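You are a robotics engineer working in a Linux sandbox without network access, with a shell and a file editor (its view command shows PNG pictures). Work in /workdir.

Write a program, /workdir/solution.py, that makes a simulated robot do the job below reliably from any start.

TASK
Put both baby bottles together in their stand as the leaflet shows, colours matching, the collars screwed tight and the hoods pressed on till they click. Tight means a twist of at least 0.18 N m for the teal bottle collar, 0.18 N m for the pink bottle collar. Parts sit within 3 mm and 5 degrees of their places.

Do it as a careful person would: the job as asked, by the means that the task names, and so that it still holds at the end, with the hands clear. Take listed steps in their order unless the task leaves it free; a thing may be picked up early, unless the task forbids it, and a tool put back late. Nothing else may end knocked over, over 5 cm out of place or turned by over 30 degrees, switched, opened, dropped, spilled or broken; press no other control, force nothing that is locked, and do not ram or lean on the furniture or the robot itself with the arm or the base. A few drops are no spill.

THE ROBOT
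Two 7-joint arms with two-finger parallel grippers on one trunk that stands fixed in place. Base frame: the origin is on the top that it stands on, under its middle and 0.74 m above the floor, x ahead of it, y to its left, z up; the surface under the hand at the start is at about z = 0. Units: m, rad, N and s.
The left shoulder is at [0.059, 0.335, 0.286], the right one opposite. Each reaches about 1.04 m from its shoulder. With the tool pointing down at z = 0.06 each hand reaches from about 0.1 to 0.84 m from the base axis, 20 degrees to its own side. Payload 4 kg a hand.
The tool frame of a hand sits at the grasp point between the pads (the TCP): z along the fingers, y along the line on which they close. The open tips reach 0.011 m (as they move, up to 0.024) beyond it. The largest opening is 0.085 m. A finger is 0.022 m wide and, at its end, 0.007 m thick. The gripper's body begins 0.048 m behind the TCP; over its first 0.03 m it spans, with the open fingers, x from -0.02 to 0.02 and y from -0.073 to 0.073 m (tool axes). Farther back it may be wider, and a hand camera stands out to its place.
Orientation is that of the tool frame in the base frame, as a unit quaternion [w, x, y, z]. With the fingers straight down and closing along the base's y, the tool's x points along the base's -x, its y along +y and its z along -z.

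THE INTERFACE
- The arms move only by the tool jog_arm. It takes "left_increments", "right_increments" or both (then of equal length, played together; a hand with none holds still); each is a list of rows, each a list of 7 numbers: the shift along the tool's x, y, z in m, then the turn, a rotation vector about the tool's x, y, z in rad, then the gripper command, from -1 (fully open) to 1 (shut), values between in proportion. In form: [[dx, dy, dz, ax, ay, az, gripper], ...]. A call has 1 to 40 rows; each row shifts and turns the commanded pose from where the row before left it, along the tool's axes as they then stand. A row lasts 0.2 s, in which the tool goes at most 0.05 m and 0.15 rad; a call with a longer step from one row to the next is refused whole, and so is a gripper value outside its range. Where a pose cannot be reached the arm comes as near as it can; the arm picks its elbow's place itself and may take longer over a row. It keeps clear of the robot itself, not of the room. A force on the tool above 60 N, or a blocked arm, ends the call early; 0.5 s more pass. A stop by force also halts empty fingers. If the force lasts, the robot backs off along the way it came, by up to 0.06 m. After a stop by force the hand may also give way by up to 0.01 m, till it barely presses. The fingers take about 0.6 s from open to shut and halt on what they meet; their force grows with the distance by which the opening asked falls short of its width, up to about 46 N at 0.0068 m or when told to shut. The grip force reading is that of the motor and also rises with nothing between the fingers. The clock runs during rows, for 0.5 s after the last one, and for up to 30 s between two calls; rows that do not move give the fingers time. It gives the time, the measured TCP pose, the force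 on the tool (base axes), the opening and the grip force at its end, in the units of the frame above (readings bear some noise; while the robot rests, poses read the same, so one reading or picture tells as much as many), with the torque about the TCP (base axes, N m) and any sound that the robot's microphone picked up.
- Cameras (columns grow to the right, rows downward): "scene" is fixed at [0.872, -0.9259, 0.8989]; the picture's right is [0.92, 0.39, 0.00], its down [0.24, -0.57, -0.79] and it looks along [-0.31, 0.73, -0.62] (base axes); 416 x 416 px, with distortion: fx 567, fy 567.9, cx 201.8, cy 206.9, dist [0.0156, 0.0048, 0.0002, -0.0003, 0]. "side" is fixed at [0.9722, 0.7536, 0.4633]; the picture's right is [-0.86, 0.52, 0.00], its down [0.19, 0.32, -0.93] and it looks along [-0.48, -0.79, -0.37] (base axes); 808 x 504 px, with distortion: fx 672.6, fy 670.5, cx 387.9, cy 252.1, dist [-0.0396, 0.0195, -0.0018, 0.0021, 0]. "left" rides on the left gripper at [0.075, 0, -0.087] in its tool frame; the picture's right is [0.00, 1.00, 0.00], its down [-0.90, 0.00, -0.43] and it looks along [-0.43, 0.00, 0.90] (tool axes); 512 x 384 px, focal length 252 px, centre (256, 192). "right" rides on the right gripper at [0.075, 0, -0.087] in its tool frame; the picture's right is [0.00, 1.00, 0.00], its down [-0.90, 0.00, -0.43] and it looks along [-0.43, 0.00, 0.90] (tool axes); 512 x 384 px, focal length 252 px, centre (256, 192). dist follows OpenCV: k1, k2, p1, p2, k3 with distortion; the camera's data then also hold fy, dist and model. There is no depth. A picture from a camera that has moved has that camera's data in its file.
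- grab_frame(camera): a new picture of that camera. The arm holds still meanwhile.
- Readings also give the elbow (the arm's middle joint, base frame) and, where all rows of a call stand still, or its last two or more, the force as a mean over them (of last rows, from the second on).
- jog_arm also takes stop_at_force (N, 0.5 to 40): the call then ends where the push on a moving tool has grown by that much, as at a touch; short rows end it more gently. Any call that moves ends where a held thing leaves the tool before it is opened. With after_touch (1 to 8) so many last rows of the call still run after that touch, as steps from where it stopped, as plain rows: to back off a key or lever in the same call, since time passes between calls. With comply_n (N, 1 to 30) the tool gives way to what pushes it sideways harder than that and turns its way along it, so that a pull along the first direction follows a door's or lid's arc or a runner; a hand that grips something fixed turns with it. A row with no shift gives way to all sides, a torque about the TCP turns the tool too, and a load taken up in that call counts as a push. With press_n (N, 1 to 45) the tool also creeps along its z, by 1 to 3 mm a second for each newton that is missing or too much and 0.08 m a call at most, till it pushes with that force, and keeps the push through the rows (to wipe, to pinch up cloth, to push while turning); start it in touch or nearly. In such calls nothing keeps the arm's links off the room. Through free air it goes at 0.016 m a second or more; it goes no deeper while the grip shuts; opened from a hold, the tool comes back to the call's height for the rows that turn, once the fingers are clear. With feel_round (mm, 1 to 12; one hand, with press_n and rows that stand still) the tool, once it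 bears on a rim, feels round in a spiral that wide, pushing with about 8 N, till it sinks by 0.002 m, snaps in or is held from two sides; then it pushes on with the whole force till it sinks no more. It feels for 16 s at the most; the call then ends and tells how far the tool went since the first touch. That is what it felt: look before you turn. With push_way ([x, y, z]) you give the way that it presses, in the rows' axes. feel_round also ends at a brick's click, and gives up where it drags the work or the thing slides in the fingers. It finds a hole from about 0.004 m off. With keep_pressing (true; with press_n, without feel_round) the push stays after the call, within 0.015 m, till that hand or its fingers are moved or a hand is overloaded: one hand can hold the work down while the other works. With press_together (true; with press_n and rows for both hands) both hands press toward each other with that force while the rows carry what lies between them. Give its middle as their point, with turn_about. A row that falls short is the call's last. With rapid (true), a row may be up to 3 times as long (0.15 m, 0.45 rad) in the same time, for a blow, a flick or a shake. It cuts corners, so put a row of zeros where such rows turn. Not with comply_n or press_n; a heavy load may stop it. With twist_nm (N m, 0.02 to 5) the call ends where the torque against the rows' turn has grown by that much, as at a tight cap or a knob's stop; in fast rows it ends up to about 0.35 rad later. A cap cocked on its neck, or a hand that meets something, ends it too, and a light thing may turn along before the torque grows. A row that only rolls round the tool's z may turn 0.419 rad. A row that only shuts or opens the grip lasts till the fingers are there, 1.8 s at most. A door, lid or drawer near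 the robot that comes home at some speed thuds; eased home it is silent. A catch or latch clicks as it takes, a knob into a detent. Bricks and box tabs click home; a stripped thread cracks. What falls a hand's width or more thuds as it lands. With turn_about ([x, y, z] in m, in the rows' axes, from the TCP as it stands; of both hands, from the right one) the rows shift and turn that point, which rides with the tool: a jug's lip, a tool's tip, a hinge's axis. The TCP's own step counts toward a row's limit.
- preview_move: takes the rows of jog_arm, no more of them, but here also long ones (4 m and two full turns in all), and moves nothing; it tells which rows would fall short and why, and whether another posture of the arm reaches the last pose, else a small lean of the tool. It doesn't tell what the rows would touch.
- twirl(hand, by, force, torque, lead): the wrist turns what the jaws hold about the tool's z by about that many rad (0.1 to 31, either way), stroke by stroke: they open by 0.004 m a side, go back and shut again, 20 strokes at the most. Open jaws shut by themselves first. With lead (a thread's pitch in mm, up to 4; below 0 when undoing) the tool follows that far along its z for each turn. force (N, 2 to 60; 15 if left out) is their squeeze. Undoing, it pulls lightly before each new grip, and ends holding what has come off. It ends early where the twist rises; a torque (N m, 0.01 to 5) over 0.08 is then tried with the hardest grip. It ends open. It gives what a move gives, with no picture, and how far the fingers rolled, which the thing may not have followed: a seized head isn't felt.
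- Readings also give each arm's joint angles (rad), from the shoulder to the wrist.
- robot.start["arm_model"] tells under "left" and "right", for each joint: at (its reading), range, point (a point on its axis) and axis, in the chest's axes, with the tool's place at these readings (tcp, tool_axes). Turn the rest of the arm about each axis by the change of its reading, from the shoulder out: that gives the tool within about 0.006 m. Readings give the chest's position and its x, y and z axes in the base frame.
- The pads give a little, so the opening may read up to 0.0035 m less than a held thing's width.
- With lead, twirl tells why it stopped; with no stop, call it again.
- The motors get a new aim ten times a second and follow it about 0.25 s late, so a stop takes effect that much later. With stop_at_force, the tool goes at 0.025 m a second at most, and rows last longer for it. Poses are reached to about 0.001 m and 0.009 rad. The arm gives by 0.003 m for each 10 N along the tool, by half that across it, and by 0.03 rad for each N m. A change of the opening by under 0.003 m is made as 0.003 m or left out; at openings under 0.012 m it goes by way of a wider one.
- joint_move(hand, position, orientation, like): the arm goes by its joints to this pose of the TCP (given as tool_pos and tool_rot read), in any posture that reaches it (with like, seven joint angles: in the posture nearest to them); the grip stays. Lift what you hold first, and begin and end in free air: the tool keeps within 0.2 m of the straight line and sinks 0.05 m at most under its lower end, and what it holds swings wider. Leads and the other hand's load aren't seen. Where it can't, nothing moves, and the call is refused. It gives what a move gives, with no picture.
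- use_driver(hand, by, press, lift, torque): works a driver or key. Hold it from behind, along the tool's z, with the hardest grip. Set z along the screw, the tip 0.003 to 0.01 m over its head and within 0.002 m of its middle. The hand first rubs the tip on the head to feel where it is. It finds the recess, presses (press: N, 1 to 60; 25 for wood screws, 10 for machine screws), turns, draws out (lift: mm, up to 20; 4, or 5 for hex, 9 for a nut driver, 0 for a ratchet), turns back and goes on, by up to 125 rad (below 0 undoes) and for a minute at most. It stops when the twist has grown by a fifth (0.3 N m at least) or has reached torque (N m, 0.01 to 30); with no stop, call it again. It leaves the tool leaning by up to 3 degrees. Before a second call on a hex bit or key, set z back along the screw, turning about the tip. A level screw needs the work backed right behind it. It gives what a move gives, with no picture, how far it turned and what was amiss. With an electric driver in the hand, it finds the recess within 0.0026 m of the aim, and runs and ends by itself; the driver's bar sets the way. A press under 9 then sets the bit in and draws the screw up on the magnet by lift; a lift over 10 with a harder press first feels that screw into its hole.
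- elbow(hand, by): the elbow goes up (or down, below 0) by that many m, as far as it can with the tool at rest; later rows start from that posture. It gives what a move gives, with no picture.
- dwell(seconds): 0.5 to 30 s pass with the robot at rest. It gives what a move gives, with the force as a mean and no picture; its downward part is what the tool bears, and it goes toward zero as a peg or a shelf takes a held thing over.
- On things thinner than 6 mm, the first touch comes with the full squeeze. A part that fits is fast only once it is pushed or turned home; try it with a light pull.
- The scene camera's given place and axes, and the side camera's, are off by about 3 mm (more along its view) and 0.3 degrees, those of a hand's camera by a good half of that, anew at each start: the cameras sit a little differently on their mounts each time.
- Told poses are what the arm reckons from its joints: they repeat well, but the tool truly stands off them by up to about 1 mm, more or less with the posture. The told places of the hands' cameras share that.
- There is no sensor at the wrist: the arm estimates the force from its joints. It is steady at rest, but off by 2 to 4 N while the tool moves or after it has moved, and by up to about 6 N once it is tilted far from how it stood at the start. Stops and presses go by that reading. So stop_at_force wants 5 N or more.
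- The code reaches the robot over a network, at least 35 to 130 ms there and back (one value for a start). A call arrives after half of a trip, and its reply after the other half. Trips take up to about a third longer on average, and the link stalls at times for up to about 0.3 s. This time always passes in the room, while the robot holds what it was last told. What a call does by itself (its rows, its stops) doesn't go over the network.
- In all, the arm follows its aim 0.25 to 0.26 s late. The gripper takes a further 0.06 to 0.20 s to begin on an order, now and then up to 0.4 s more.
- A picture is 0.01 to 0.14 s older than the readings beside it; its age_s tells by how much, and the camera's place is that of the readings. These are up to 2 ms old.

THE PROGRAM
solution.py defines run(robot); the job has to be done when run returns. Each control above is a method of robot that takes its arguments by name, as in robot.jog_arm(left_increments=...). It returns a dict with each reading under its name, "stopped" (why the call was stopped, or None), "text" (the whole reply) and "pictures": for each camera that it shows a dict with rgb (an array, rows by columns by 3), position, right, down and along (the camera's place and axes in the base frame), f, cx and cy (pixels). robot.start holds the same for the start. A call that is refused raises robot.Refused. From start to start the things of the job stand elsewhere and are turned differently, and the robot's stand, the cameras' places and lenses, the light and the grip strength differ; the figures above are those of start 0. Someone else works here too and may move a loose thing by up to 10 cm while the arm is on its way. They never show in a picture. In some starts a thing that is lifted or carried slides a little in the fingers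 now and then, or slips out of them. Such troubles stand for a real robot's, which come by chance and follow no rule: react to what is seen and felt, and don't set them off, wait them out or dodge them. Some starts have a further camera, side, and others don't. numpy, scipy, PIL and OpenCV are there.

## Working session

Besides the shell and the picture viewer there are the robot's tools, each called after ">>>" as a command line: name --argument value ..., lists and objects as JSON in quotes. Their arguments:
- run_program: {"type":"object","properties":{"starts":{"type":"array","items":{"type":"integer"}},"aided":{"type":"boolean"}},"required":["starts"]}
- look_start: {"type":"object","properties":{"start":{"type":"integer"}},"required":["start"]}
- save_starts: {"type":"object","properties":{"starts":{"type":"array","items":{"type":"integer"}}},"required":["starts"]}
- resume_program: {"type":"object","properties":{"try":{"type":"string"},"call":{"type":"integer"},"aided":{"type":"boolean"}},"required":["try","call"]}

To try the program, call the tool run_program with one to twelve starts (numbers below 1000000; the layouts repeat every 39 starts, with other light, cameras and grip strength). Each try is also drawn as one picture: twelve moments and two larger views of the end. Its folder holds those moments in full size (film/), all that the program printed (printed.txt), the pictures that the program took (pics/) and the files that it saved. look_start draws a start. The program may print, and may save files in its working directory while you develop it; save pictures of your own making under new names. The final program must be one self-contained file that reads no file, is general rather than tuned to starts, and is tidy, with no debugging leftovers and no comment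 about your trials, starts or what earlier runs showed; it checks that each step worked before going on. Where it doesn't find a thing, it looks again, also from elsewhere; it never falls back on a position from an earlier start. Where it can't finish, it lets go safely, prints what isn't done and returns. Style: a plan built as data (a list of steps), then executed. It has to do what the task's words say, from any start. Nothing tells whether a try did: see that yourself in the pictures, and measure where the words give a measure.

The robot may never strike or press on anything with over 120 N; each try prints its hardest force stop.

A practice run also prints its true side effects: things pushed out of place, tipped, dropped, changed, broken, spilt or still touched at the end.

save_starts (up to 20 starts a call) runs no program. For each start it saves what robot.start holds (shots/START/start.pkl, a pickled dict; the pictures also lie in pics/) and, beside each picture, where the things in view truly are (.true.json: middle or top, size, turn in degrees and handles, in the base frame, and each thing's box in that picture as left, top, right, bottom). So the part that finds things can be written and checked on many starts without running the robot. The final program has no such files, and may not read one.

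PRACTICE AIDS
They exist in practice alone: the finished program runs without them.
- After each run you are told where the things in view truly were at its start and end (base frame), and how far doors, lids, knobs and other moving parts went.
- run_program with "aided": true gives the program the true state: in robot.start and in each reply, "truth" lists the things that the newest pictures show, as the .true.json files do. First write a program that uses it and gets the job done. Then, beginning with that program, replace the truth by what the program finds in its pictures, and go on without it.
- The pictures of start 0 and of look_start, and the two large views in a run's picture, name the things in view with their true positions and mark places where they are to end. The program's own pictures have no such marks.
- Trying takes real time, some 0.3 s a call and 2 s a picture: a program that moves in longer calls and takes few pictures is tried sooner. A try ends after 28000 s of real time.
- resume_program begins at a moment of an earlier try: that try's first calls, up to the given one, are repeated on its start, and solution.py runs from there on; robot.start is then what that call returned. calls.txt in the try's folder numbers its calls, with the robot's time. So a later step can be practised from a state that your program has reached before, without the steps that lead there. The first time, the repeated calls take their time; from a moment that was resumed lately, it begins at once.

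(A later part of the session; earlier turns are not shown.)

View /workdir/runs/033_start3046/film.png

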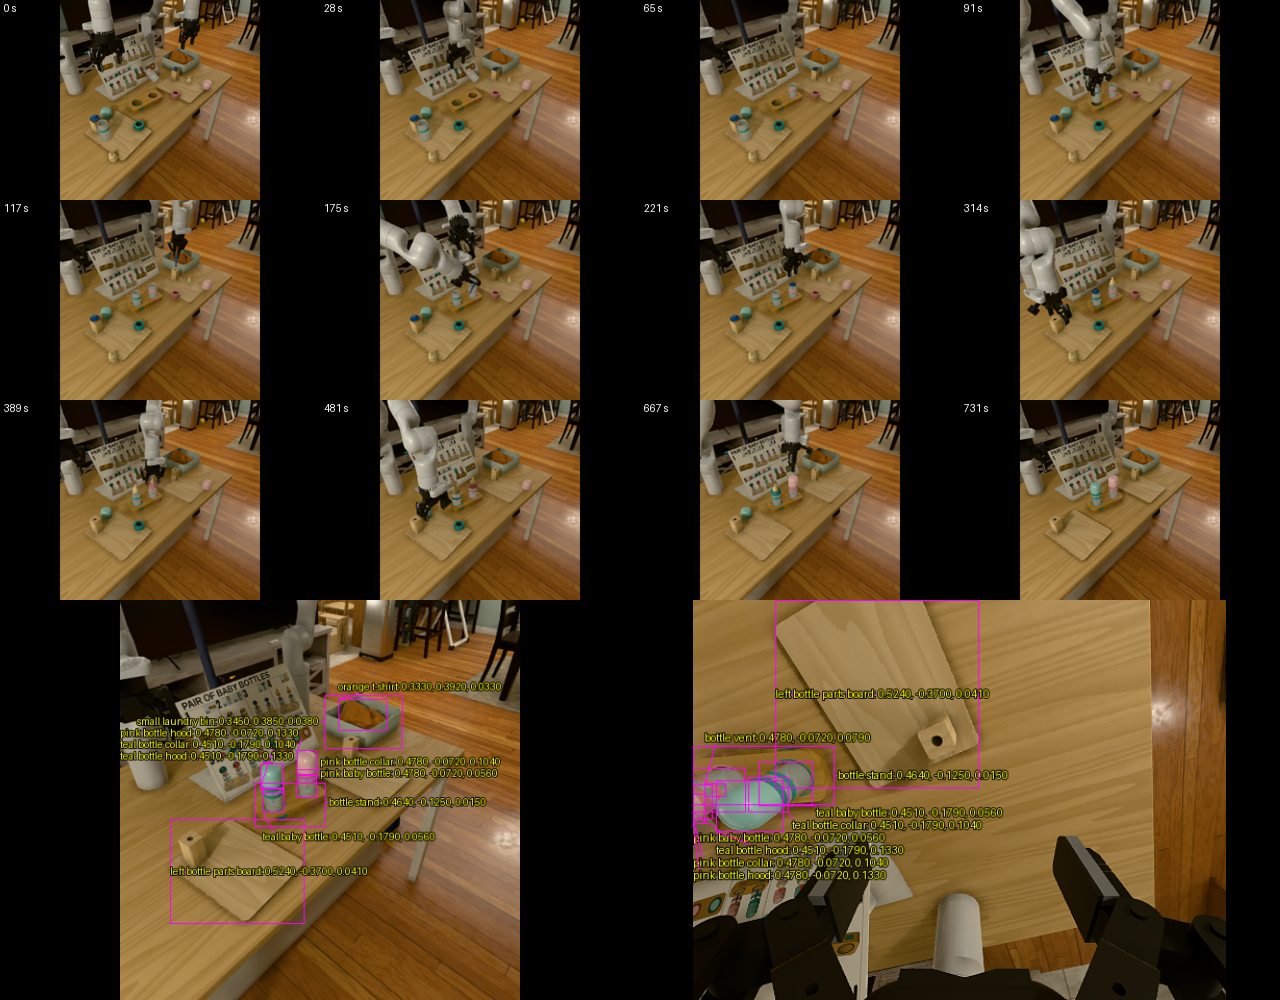

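>>> run_program --starts '[3091,3097,3100,3103,3104,3113,3089,3082,3083,3093]' --aided false

```text
start 3091: the program ran to its end; ended at 703 s after 419 calls; force stops 0; side effects: none; picture: runs/034_start3091/film.png
truly, at the start (base frame, m): bottle stand middle [0.524, -0.042, 0.015], turned 113.0 degrees; teal baby bottle middle [0.441, -0.258, 0.058], turned -163.0 degrees; bottle vent middle [0.419, -0.327, 0.063], turned 80.0 degrees; bottle nipple middle [0.537, -0.385, 0.03], turned 1.0 degrees; pink baby bottle middle [0.534, 0.345, 0.026], turned 0.0 degrees; bottle vent middle [0.435, 0.23, 0.063], turned 90.0 degrees; bottle nipple middle [0.429, 0.133, 0.03], turned 103.0 degrees; teal bottle collar middle [0.625, -0.253, 0.02], turned -142.0 degrees; teal bottle hood middle [0.619, -0.355, 0.034], turned 85.0 degrees; pink bottle collar middle [0.601, 0.116, 0.02], turned 68.0 degrees; pink bottle hood middle [0.662, 0.2, 0.031], turned -101.0 degrees; right bottle parts board middle [0.52, 0.18, 0.041], turned 90.0 degrees; baby bottle leaflet middle [0.241, -0.14, 0.133], turned 91.0 degrees; left bottle parts board middle [0.511, -0.293, 0.041], turned 80.0 degrees; small laundry bin middle [0.345, 0.435, 0.038], turned 90.0 degrees; orange t-shirt middle [0.333, 0.442, 0.033], its own corners (two of the hem, then the upper outer ends) [[0.388, 0.473, 0.006], [0.377, 0.407, 0.006], [0.352, 0.358, 0.008], [0.305, 0.466, 0.005]], the middle of its top edge [0.333, 0.38, 0.031], 21% lying open
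truly, at the end (base frame, m): bottle stand middle [0.524, -0.042, 0.015], turned 113.0 degrees; teal baby bottle middle [0.546, -0.092, 0.056], turned -12.0 degrees; bottle vent middle [0.547, -0.092, 0.079], turned -84.0 degrees; bottle nipple middle [0.547, -0.092, 0.128], turned -156.0 degrees; pink baby bottle middle [0.502, 0.009, 0.056], turned 168.0 degrees; bottle vent middle [0.502, 0.01, 0.079], turned -115.0 degrees; bottle nipple middle [0.502, 0.01, 0.128], turned -92.0 degrees; teal bottle collar middle [0.546, -0.092, 0.104], turned -135.0 degrees; teal bottle hood middle [0.546, -0.092, 0.133], turned 121.0 degrees; pink bottle collar middle [0.502, 0.009, 0.104], turned 35.0 degrees; pink bottle hood middle [0.502, 0.009, 0.133], turned -158.0 degrees; orange t-shirt middle [0.331, 0.446, 0.033], its own corners (two of the hem, then the upper outer ends) [[0.386, 0.477, 0.006], [0.376, 0.411, 0.006], [0.351, 0.361, 0.008], [0.303, 0.469, 0.005]], the middle of its top edge [0.332, 0.383, 0.031], 21% lying open; small laundry bin middle [0.343, 0.438, 0.038], turned 90.0 degrees; left bottle parts board middle [0.511, -0.293, 0.041], turned 80.0 degrees; right bottle parts board middle [0.52, 0.18, 0.041], turned 90.0 degrees
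setback: the pink bottle slipped out of the fingers
done: both bottles are put together

start 3097: the program ran to its end; ended at 729 s after 389 calls; force stops 0; side effects: none; picture: runs/034_start3097/film.png
truly, at the start (base frame, m): bottle stand middle [0.57, -0.116, 0.015], turned 23.0 degrees; teal baby bottle middle [0.307, -0.342, 0.026], turned -111.0 degrees; bottle vent middle [0.435, -0.467, 0.063], turned 91.0 degrees; bottle nipple middle [0.522, -0.443, 0.03], turned 10.0 degrees; pink baby bottle middle [0.658, 0.05, 0.058], turned 117.0 degrees; bottle vent middle [0.47, 0.186, 0.063], turned 88.0 degrees; bottle nipple middle [0.409, 0.118, 0.027], turned 96.0 degrees; teal bottle collar middle [0.574, -0.361, 0.02], turned 68.0 degrees; teal bottle hood middle [0.665, -0.354, 0.031], turned -18.0 degrees; pink bottle collar middle [0.536, 0.064, 0.02], turned 23.0 degrees; pink bottle hood middle [0.659, 0.189, 0.034], turned -80.0 degrees; right bottle parts board middle [0.553, 0.133, 0.041], turned 88.0 degrees; left bottle parts board middle [0.519, -0.416, 0.041], turned 91.0 degrees; baby bottle leaflet middle [0.228, -0.051, 0.133], turned 90.0 degrees; small laundry bin middle [0.345, 0.385, 0.038], turned 90.0 degrees; orange t-shirt middle [0.333, 0.392, 0.033], its own corners (two of the hem, then the upper outer ends) [[0.388, 0.423, 0.006], [0.377, 0.357, 0.006], [0.352, 0.308, 0.008], [0.305, 0.416, 0.005]], the middle of its top edge [0.333, 0.33, 0.031], 21% lying open
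truly, at the end (base frame, m): bottle stand middle [0.573, -0.114, 0.015], turned 23.0 degrees; teal baby bottle middle [0.523, -0.136, 0.056], turned -96.0 degrees; bottle vent middle [0.524, -0.135, 0.079], turned -60.0 degrees; bottle nipple middle [0.524, -0.135, 0.128], turned -140.0 degrees; pink baby bottle middle [0.624, -0.094, 0.056], turned -84.0 degrees; bottle vent middle [0.625, -0.094, 0.079], turned -119.0 degrees; bottle nipple middle [0.625, -0.094, 0.128], turned 62.0 degrees; teal bottle collar middle [0.523, -0.136, 0.104], turned 68.0 degrees; teal bottle hood middle [0.523, -0.136, 0.133], turned 16.0 degrees; pink bottle collar middle [0.624, -0.094, 0.104], turned 140.0 degrees; pink bottle hood middle [0.624, -0.094, 0.133], turned -92.0 degrees; orange t-shirt middle [0.333, 0.392, 0.033], its own corners (two of the hem, then the upper outer ends) [[0.388, 0.423, 0.006], [0.377, 0.357, 0.006], [0.352, 0.308, 0.008], [0.305, 0.416, 0.005]], the middle of its top edge [0.333, 0.33, 0.031], 21% lying open; left bottle parts board middle [0.519, -0.416, 0.041], turned 91.0 degrees; small laundry bin middle [0.345, 0.385, 0.038], turned 90.0 degrees
done: both bottles are put together

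start 3100: the program ran to its end; ended at 667 s after 417 calls; force stops 0; side effects: none; picture: runs/034_start3100/film.png
truly, at the start (base frame, m): bottle stand middle [0.444, -0.047, 0.015], turned 120.0 degrees; teal baby bottle middle [0.494, -0.222, 0.058], turned 69.0 degrees; bottle vent middle [0.435, -0.32, 0.063], turned 90.0 degrees; bottle nipple middle [0.536, -0.362, 0.03], turned -4.0 degrees; pink baby bottle middle [0.327, 0.207, 0.026], turned -88.0 degrees; bottle vent middle [0.435, 0.28, 0.063], turned 90.0 degrees; bottle nipple middle [0.635, 0.186, 0.03], turned 51.0 degrees; teal bottle collar middle [0.655, -0.179, 0.016], turned 14.0 degrees; teal bottle hood middle [0.624, -0.324, 0.034], turned -130.0 degrees; pink bottle collar middle [0.495, 0.137, 0.02], turned 141.0 degrees; pink bottle hood middle [0.66, 0.34, 0.03], turned -134.0 degrees; left bottle parts board middle [0.52, -0.27, 0.041], turned 90.0 degrees; right bottle parts board middle [0.52, 0.23, 0.041], turned 90.0 degrees; baby bottle leaflet middle [0.22, -0.05, 0.133], turned 96.0 degrees
truly, at the end (base frame, m): bottle stand middle [0.447, -0.049, 0.015], turned 119.0 degrees; teal baby bottle middle [0.475, -0.098, 0.056], turned -126.0 degrees; bottle vent middle [0.475, -0.097, 0.079], turned -71.0 degrees; bottle nipple middle [0.476, -0.097, 0.128], turned 90.0 degrees; pink baby bottle middle [0.421, -0.001, 0.056], turned -141.0 degrees; bottle vent middle [0.421, -0.002, 0.079], turned -141.0 degrees; bottle nipple middle [0.42, -0.002, 0.128], turned 179.0 degrees; teal bottle collar middle [0.475, -0.098, 0.104], turned -16.0 degrees; teal bottle hood middle [0.475, -0.098, 0.133], turned -103.0 degrees; pink bottle collar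 middle [0.421, -0.001, 0.104], turned 109.0 degrees; pink bottle hood middle [0.421, -0.001, 0.133], turned 179.0 degrees; orange t-shirt middle [0.333, 0.492, 0.033], its own corners (two of the hem, then the upper outer ends) [[0.388, 0.523, 0.006], [0.377, 0.457, 0.006], [0.352, 0.408, 0.008], [0.305, 0.516, 0.005]], the middle of its top edge [0.333, 0.43, 0.031], 21% lying open; small laundry bin middle [0.345, 0.485, 0.038], turned 90.0 degrees; left bottle parts board middle [0.52, -0.27, 0.041], turned 90.0 degrees; right bottle parts board middle [0.52, 0.23, 0.041], turned 90.0 degrees
setback: the teal nipple slipped out of the fingers
done: both bottles are put together

start 3103: the program ran to its end; ended at 670 s after 393 calls; force stops 0; side effects: none; picture: runs/034_start3103/film.png
truly, at the start (base frame, m): bottle stand middle [0.504, -0.007, 0.015], turned 159.0 degrees; teal baby bottle middle [0.431, -0.172, 0.058], turned -117.0 degrees; bottle vent middle [0.448, -0.321, 0.063], turned 82.0 degrees; bottle nipple middle [0.419, -0.38, 0.027], turned -90.0 degrees; pink baby bottle middle [0.351, 0.088, 0.026], turned -8.0 degrees; bottle vent middle [0.435, 0.28, 0.063], turned 90.0 degrees; bottle nipple middle [0.576, 0.28, 0.03], turned -4.0 degrees; teal bottle collar middle [0.628, -0.19, 0.018], turned -55.0 degrees; teal bottle hood middle [0.51, -0.234, 0.034], turned 169.0 degrees; pink bottle collar middle [0.657, 0.296, 0.018], turned -133.0 degrees; pink bottle hood middle [0.638, 0.142, 0.032], turned -30.0 degrees; right bottle parts board middle [0.52, 0.23, 0.041], turned 90.0 degrees; baby bottle leaflet middle [0.232, 0.042, 0.133], turned 89.0 degrees; left bottle parts board middle [0.539, -0.283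, 0.041], turned 82.0 degrees; small laundry bin middle [0.345, 0.485, 0.038], turned 90.0 degrees; orange t-shirt middle [0.333, 0.492, 0.033], its own corners (two of the hem, then the upper outer ends) [[0.388, 0.523, 0.006], [0.377, 0.457, 0.006], [0.352, 0.408, 0.008], [0.305, 0.516, 0.005]], the middle of its top edge [0.333, 0.43, 0.031], 21% lying open
truly, at the end (base frame, m): bottle stand middle [0.506, -0.011, 0.015], turned 159.0 degrees; teal baby bottle middle [0.558, -0.031, 0.056], turned 70.0 degrees; bottle vent middle [0.558, -0.031, 0.079], turned -79.0 degrees; bottle nipple middle [0.558, -0.031, 0.128], turned -166.0 degrees; pink baby bottle middle [0.455, 0.009, 0.056], turned 164.0 degrees; bottle vent middle [0.456, 0.009, 0.079], turned -138.0 degrees; bottle nipple middle [0.455, 0.01, 0.128], turned 111.0 degrees; teal bottle collar middle [0.558, -0.031, 0.104], turned -88.0 degrees; teal bottle hood middle [0.558, -0.031, 0.133], turned -174.0 degrees; pink bottle collar middle [0.455, 0.009, 0.104], turned 146.0 degrees; pink bottle hood middle [0.455, 0.009, 0.133], turned -54.0 degrees; orange t-shirt middle [0.333, 0.492, 0.033], its own corners (two of the hem, then the upper outer ends) [[0.388, 0.523, 0.006], [0.377, 0.457, 0.006], [0.352, 0.408, 0.008], [0.305, 0.516, 0.005]], the middle of its top edge [0.333, 0.43, 0.031], 21% lying open; small laundry bin middle [0.345, 0.485, 0.038], turned 90.0 degrees; left bottle parts board middle [0.539, -0.283, 0.041], turned 82.0 degrees; right bottle parts board middle [0.52, 0.23, 0.041], turned 90.0 degrees
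done: both bottles are put together

start 3104: the program ran to its end; ended at 718 s after 428 calls; force stops 0; side effects: none; picture: runs/034_start3104/film.png
truly, at the start (base frame, m): bottle stand middle [0.55, -0.005, 0.015], turned 177.0 degrees; teal baby bottle middle [0.507, -0.272, 0.058], turned 149.0 degrees; bottle vent middle [0.426, -0.288, 0.063], turned 83.0 degrees; bottle nipple middle [0.569, -0.162, 0.03], turned -158.0 degrees; pink baby bottle middle [0.415, 0.054, 0.026], turned -171.0 degrees; bottle vent middle [0.403, 0.27, 0.063], turned 95.0 degrees; bottle nipple middle [0.506, 0.117, 0.027], turned 92.0 degrees; teal bottle collar middle [0.643, -0.185, 0.02], turned -118.0 degrees; teal bottle hood middle [0.587, -0.346, 0.034], turned -102.0 degrees; pink bottle collar middle [0.578, 0.248, 0.02], turned -8.0 degrees; pink bottle hood middle [0.638, 0.16, 0.031], turned 128.0 degrees; left bottle parts board middle [0.516, -0.248, 0.041], turned 83.0 degrees; right bottle parts board middle [0.492, 0.227, 0.041], turned 95.0 degrees; baby bottle leaflet middle [0.204, 0.003, 0.133], turned 96.0 degrees; small laundry bin middle [0.345, 0.485, 0.038], turned 90.0 degrees; orange t-shirt middle [0.333, 0.492, 0.033], its own corners (two of the hem, then the upper outer ends) [[0.388, 0.523, 0.006], [0.377, 0.457, 0.006], [0.352, 0.408, 0.008], [0.305, 0.516, 0.005]], the middle of its top edge [0.333, 0.43, 0.031], 21% lying open
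truly, at the end (base frame, m): bottle stand middle [0.553, -0.004, 0.015], turned 176.0 degrees; teal baby bottle middle [0.608, -0.008, 0.056], turned -12.0 degrees; bottle vent middle [0.608, -0.009, 0.079], turned -80.0 degrees; bottle nipple middle [0.608, -0.009, 0.128], turned 19.0 degrees; pink baby bottle middle [0.498, -0.001, 0.056], turned -17.0 degrees; bottle vent middle [0.498, 0.0, 0.079], turned -131.0 degrees; bottle nipple middle [0.499, 0.0, 0.128], turned -103.0 degrees; teal bottle collar middle [0.608, -0.008, 0.104], turned -123.0 degrees; teal bottle hood middle [0.608, -0.008, 0.133], turned -73.0 degrees; pink bottle collar middle [0.498, -0.001, 0.104], turned -60.0 degrees; pink bottle hood middle [0.498, -0.001, 0.133], turned 58.0 degrees; orange t-shirt middle [0.333, 0.492, 0.033], its own corners (two of the hem, then the upper outer ends) [[0.388, 0.523, 0.006], [0.377, 0.457, 0.006], [0.352, 0.408, 0.008], [0.305, 0.516, 0.005]], the middle of its top edge [0.333, 0.43, 0.031], 21% lying open; small laundry bin middle [0.345, 0.485, 0.038], turned 90.0 degrees; left bottle parts board middle [0.516, -0.248, 0.041], turned 83.0 degrees; right bottle parts board middle [0.492, 0.227, 0.041], turned 95.0 degrees
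setback: the pink bottle has slid in the fingers
setback: the pink hood isn't where it was
done: both bottles are put together

start 3113: the program ran to its end; ended at 757 s after 391 calls; force stops 0; side effects: none; picture: runs/034_start3113/film.png
truly, at the start (base frame, m): bottle stand middle [0.443, -0.006, 0.015], turned -159.0 degrees; teal baby bottle middle [0.216, 0.001, 0.058], turned -63.0 degrees; bottle vent middle [0.152, -0.11, 0.063], turned 45.0 degrees; bottle nipple middle [0.371, -0.161, 0.03], turned -38.0 degrees; pink baby bottle middle [0.443, 0.14, 0.026], turned -44.0 degrees; bottle vent middle [0.576, 0.315, 0.063], turned 45.0 degrees; bottle nipple middle [0.617, 0.226, 0.03], turned -142.0 degrees; teal bottle collar middle [0.271, -0.278, 0.019], turned 26.0 degrees; teal bottle hood middle [0.169, -0.212, 0.032], turned 148.0 degrees; pink bottle collar middle [0.631, 0.061, 0.016], turned 61.0 degrees; pink bottle hood middle [0.755, 0.23, 0.031], turned -44.0 degrees; baby bottle leaflet middle [0.257, 0.292, 0.133], turned 47.0 degrees; right bottle parts board middle [0.601, 0.219, 0.041], turned 45.0 degrees; left bottle parts board middle [0.247, -0.134, 0.041], turned 45.0 degrees
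truly, at the end (base frame, m): bottle stand middle [0.447, -0.006, 0.015], turned -160.0 degrees; teal baby bottle middle [0.499, 0.012, 0.056], turned 85.0 degrees; bottle vent middle [0.499, 0.011, 0.079], turned -170.0 degrees; bottle nipple middle [0.5, 0.011, 0.128], turned 140.0 degrees; pink baby bottle middle [0.395, -0.023, 0.056], turned -160.0 degrees; bottle vent middle [0.395, -0.023, 0.079], turned 167.0 degrees; bottle nipple middle [0.395, -0.023, 0.128], turned 4.0 degrees; teal bottle collar middle [0.499, 0.012, 0.104], turned 33.0 degrees; teal bottle hood middle [0.499, 0.012, 0.133], turned -94.0 degrees; pink bottle collar middle [0.395, -0.023, 0.104], turned 67.0 degrees; pink bottle hood middle [0.395, -0.023, 0.133], turned -90.0 degrees; baby bottle leaflet middle [0.257, 0.292, 0.133], turned 47.0 degrees; orange t-shirt middle [0.654, 0.537, 0.033], its own corners (two of the hem, then the upper outer ends) [[0.715, 0.52, 0.006], [0.661, 0.481, 0.006], [0.608, 0.464, 0.008], [0.651, 0.573, 0.005]], the middle of its top edge [0.61, 0.493, 0.031], 21% lying open; small laundry bin middle [0.658, 0.523, 0.038], turned 45.0 degrees; right bottle parts board middle [0.601, 0.219, 0.041], turned 45.0 degrees
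done: both bottles are put together

start 3089: the program ran to its end; ended at 699 s after 421 calls; force stops 0; side effects: none; picture: runs/034_start3089/film.png
truly, at the start (base frame, m): bottle stand middle [0.523, -0.115, 0.015], turned -149.0 degrees; teal baby bottle middle [0.394, -0.315, 0.058], turned -148.0 degrees; bottle vent middle [0.435, -0.42, 0.063], turned 90.0 degrees; bottle nipple middle [0.535, -0.465, 0.03], turned -103.0 degrees; pink baby bottle middle [0.394, 0.045, 0.058], turned 154.0 degrees; bottle vent middle [0.447, 0.175, 0.063], turned 85.0 degrees; bottle nipple middle [0.654, 0.091, 0.03], turned -172.0 degrees; teal bottle collar middle [0.542, -0.321, 0.02], turned -97.0 degrees; teal bottle hood middle [0.651, -0.451, 0.032], turned 61.0 degrees; pink bottle collar middle [0.502, 0.083, 0.02], turned -99.0 degrees; pink bottle hood middle [0.632, 0.17, 0.034], turned 162.0 degrees; left bottle parts board middle [0.52, -0.37, 0.041], turned 90.0 degrees; baby bottle leaflet middle [0.226, -0.059, 0.133], turned 91.0 degrees; right bottle parts board middle [0.527, 0.118, 0.041], turned 85.0 degrees; orange t-shirt middle [0.333, 0.392, 0.033], its own corners (two of the hem, then the upper outer ends) [[0.388, 0.423, 0.006], [0.377, 0.357, 0.006], [0.352, 0.308, 0.008], [0.305, 0.416, 0.005]], the middle of its top edge [0.333, 0.33, 0.031], 21% lying open; small laundry bin middle [0.345, 0.385, 0.038], turned 90.0 degrees
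truly, at the end (base frame, m): bottle stand middle [0.524, -0.113, 0.015], turned -150.0 degrees; teal baby bottle middle [0.572, -0.086, 0.056], turned 35.0 degrees; bottle vent middle [0.572, -0.086, 0.079], turned -76.0 degrees; bottle nipple middle [0.573, -0.086, 0.128], turned 88.0 degrees; pink baby bottle middle [0.477, -0.141, 0.056], turned -48.0 degrees; bottle vent middle [0.477, -0.14, 0.079], turned -137.0 degrees; bottle nipple middle [0.477, -0.14, 0.128], turned -32.0 degrees; teal bottle collar middle [0.572, -0.086, 0.104], turned -108.0 degrees; teal bottle hood middle [0.572, -0.086, 0.133], turned 102.0 degrees; pink bottle collar middle [0.477, -0.141, 0.104], turned 166.0 degrees; pink bottle hood middle [0.477, -0.141, 0.133], turned 136.0 degrees; orange t-shirt middle [0.333, 0.392, 0.033], its own corners (two of the hem, then the upper outer ends) [[0.388, 0.423, 0.006], [0.377, 0.357, 0.006], [0.352, 0.308, 0.008], [0.305, 0.416, 0.005]], the middle of its top edge [0.333, 0.33, 0.031], 21% lying open; small laundry bin middle [0.345, 0.385, 0.038], turned 90.0 degrees; left bottle parts board middle [0.52, -0.37, 0.041], turned 90.0 degrees
setback: the fingers met no pink collar
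setback: the pink collar isn't where it was
done: both bottles are put together

start 3082: the program ran to its end; ended at 649 s after 381 calls; force stops 0; side effects: none; picture: runs/034_start3082/film.png
truly, at the start (base frame, m): bottle stand middle [0.477, -0.068, 0.015], turned -23.0 degrees; teal baby bottle middle [0.417, -0.197, 0.058], turned 177.0 degrees; bottle vent middle [0.421, -0.326, 0.063], turned 88.0 degrees; bottle nipple middle [0.632, -0.385, 0.027], turned 23.0 degrees; pink baby bottle middle [0.523, 0.189, 0.058], turned -165.0 degrees; bottle vent middle [0.459, 0.252, 0.063], turned 94.0 degrees; bottle nipple middle [0.424, 0.157, 0.03], turned 138.0 degrees; teal bottle collar middle [0.518, -0.234, 0.02], turned 88.0 degrees; teal bottle hood middle [0.548, -0.363, 0.034], turned -85.0 degrees; pink bottle collar middle [0.603, 0.314, 0.019], turned -175.0 degrees; pink bottle hood middle [0.636, 0.21, 0.034], turned 157.0 degrees; left bottle parts board middle [0.507, -0.279, 0.041], turned 88.0 degrees; right bottle parts board middle [0.547, 0.207, 0.041], turned 94.0 degrees; baby bottle leaflet middle [0.211, 0.063, 0.133], turned 94.0 degrees
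truly, at the end (base frame, m): bottle stand middle [0.472, -0.065, 0.015], turned -23.0 degrees; teal baby bottle middle [0.422, -0.044, 0.056], turned -17.0 degrees; bottle vent middle [0.423, -0.044, 0.079], turned -61.0 degrees; bottle nipple middle [0.423, -0.044, 0.128], turned -92.0 degrees; pink baby bottle middle [0.522, -0.086, 0.056], turned -27.0 degrees; bottle vent middle [0.522, -0.086, 0.079], turned -132.0 degrees; bottle nipple middle [0.522, -0.086, 0.128], turned -30.0 degrees; teal bottle collar middle [0.422, -0.044, 0.104], turned -160.0 degrees; teal bottle hood middle [0.422, -0.044, 0.133], turned -39.0 degrees; pink bottle collar middle [0.522, -0.086, 0.104], turned -170.0 degrees; pink bottle hood middle [0.522, -0.086, 0.133], turned 127.0 degrees; orange t-shirt middle [0.333, 0.492, 0.033], its own corners (two of the hem, then the upper outer ends) [[0.388, 0.523, 0.006], [0.377, 0.457, 0.006], [0.352, 0.408, 0.008], [0.305, 0.516, 0.005]], the middle of its top edge [0.333, 0.43, 0.031], 21% lying open; small laundry bin middle [0.345, 0.485, 0.038], turned 90.0 degrees; left bottle parts board middle [0.507, -0.279, 0.041], turned 88.0 degrees; right bottle parts board middle [0.547, 0.207, 0.041], turned 94.0 degrees
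done: both bottles are put together

start 3083: the program ran to its end; ended at 645 s after 378 calls; force stops 0; side effects: none; picture: runs/034_start3083/film.png
truly, at the start (base frame, m): bottle stand middle [0.479, -0.068, 0.015], turned 1.0 degrees; teal baby bottle middle [0.497, -0.231, 0.058], turned -107.0 degrees; bottle vent middle [0.468, -0.359, 0.063], turned 102.0 degrees; bottle nipple middle [0.603, -0.378, 0.03], turned -33.0 degrees; pink baby bottle middle [0.398, 0.121, 0.058], turned -39.0 degrees; bottle vent middle [0.444, 0.26, 0.063], turned 88.0 degrees; bottle nipple middle [0.593, 0.26, 0.03], turned -36.0 degrees; teal bottle collar middle [0.604, -0.193, 0.02], turned -109.0 degrees; teal bottle hood middle [0.613, -0.282, 0.034], turned 18.0 degrees; pink bottle collar middle [0.551, 0.137, 0.02], turned 23.0 degrees; pink bottle hood middle [0.665, 0.164, 0.032], turned 14.0 degrees; left bottle parts board middle [0.541, -0.293, 0.041], turned 102.0 degrees; right bottle parts board middle [0.527, 0.206, 0.041], turned 88.0 degrees; baby bottle leaflet middle [0.209, -0.023, 0.133], turned 78.0 degrees
truly, at the end (base frame, m): bottle stand middle [0.481, -0.065, 0.015], turned 0.0 degrees; teal baby bottle middle [0.426, -0.065, 0.056], turned 58.0 degrees; bottle vent middle [0.426, -0.064, 0.079], turned -54.0 degrees; bottle nipple middle [0.426, -0.064, 0.128], turned 157.0 degrees; pink baby bottle middle [0.535, -0.065, 0.056], turned 80.0 degrees; bottle vent middle [0.535, -0.065, 0.079], turned -151.0 degrees; bottle nipple middle [0.535, -0.065, 0.128], turned 70.0 degrees; teal bottle collar middle [0.426, -0.065, 0.104], turned -11.0 degrees; teal bottle hood middle [0.426, -0.065, 0.133],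 turned 52.0 degrees; pink bottle collar middle [0.535, -0.065, 0.104], turned -46.0 degrees; pink bottle hood middle [0.535, -0.065, 0.133], turned -29.0 degrees; orange t-shirt middle [0.333, 0.492, 0.033], its own corners (two of the hem, then the upper outer ends) [[0.388, 0.523, 0.006], [0.377, 0.457, 0.006], [0.352, 0.408, 0.008], [0.305, 0.516, 0.005]], the middle of its top edge [0.333, 0.43, 0.031], 21% lying open; small laundry bin middle [0.345, 0.485, 0.038], turned 90.0 degrees; left bottle parts board middle [0.541, -0.293, 0.041], turned 102.0 degrees; right bottle parts board middle [0.527, 0.206, 0.041], turned 88.0 degrees
done: both bottles are put together

start 3093: the simulator could not run this start; take another
```

View /workdir/runs/034_start3091/film.png

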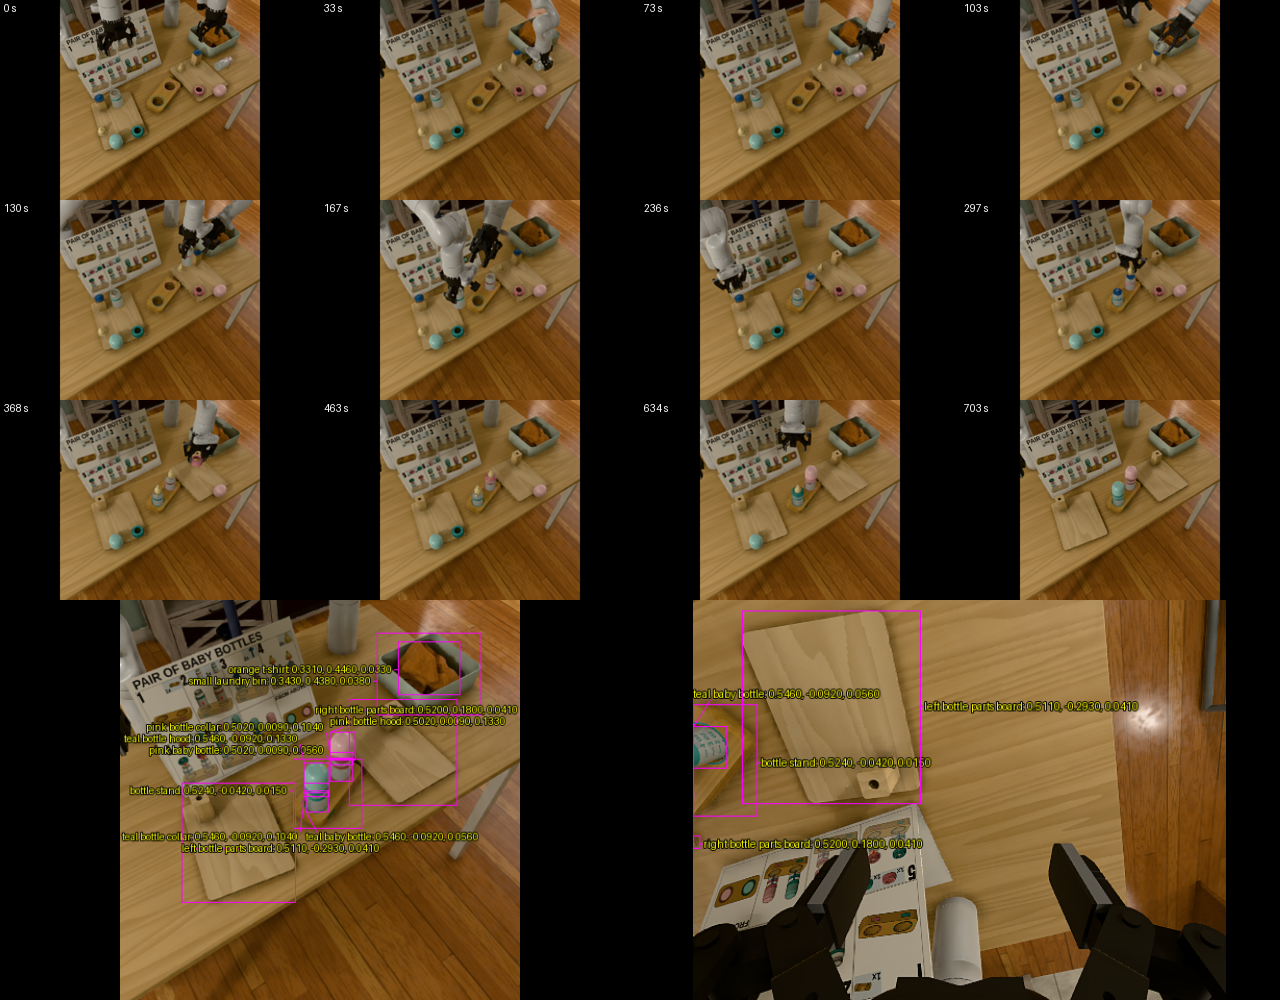

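```bash
cd /workdir && awk '{printf "%s:%s%s ", $1, substr($4,1,1), ($4=="grab_frame"?"":"@"int($2))}' runs/034_start3091/calls.txt | cut -c90-800; echo; ls runs/034_start3091/pics/*.png | xargs -n1 basename | sed -n '15,40p' | tr '\n' ' '
```

```text
@24 18:g 19:j@26 20:g 21:j@28 22:g 23:j@29 24:j@32 25:j@33 26:j@35 27:j@35 28:j@37 29:j@39 30:j@39 31:j@40 32:j@42 33:g 34:j@44 35:g 36:j@47 37:g 38:j@49 39:g 40:j@54 41:g 42:j@56 43:g 44:j@59 45:g 46:j@61 47:g 48:j@72 49:g 50:j@74 51:g 52:j@83 53:g 54:j@84 55:j@87 56:j@88 57:j@90 58:j@96 59:j@103 60:g 61:g 62:j@110 63:j@111 64:j@114 65:j@115 66:j@116 67:j@119 68:j@123 69:j@125 70:j@130 71:g 72:g 73:j@136 74:j@138 75:j@139 76:j@142 77:j@144 78:j@145 79:j@146 80:g 81:j@148 82:g 83:j@151 84:g 85:j@152 86:g 87:j@154 88:g 89:j@155 90:j@158 91:j@159 92:j@161 93:j@163 94:j@167 95:g 96:g 97:j@172 98:j@174 99:j@175 100:j@178 101:j@180 102:j@181 103:j@182 104:g 105:j@184 106:g 107:j@187 108:j@190 109:g 110:j@19

020_left.png 023_left.png 025_left.png 038_left.png 041_left.png 043_left.png 046_left.png 048_left.png 051_left.png 053_left.png 056_left.png 059_left.png 061_left.png 064_left.png 074_right.png 075_left.png 089_left.png 090_right.png 100_right.png 102_right.png 104_right.png 106_right.png 108_right.png 117_left.png 118_right.png 127_right.png 
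```

```bash
cd /workdir && python3 - <<'E'
import cv2,numpy as np
d='runs/034_start3091/'
ims=[cv2.imread(d+'pics/'+n+'_left.png') for n in('025','046','053','064')]
import glob
f=sorted(glob.glob(d+'film/*.png')); print(f[:5], cv2.imread(f[0]).shape)
cr=[cv2.resize(cv2.imread(x)[0:192,224:416],(384,384),interpolation=cv2.INTER_CUBIC) for x in f[1:4]]
top=np.hstack([cv2.resize(i,(384,288)) for i in ims[:3]])
cv2.imwrite('tmp/bin3091.png',np.vstack([top,np.hstack(cr)]))
E
```

```text
['runs/034_start3091/film/00_0s.png', 'runs/034_start3091/film/01_33s.png', 'runs/034_start3091/film/02_73s.png', 'runs/034_start3091/film/03_103s.png', 'runs/034_start3091/film/04_130s.png'] (400, 640, 3)
```

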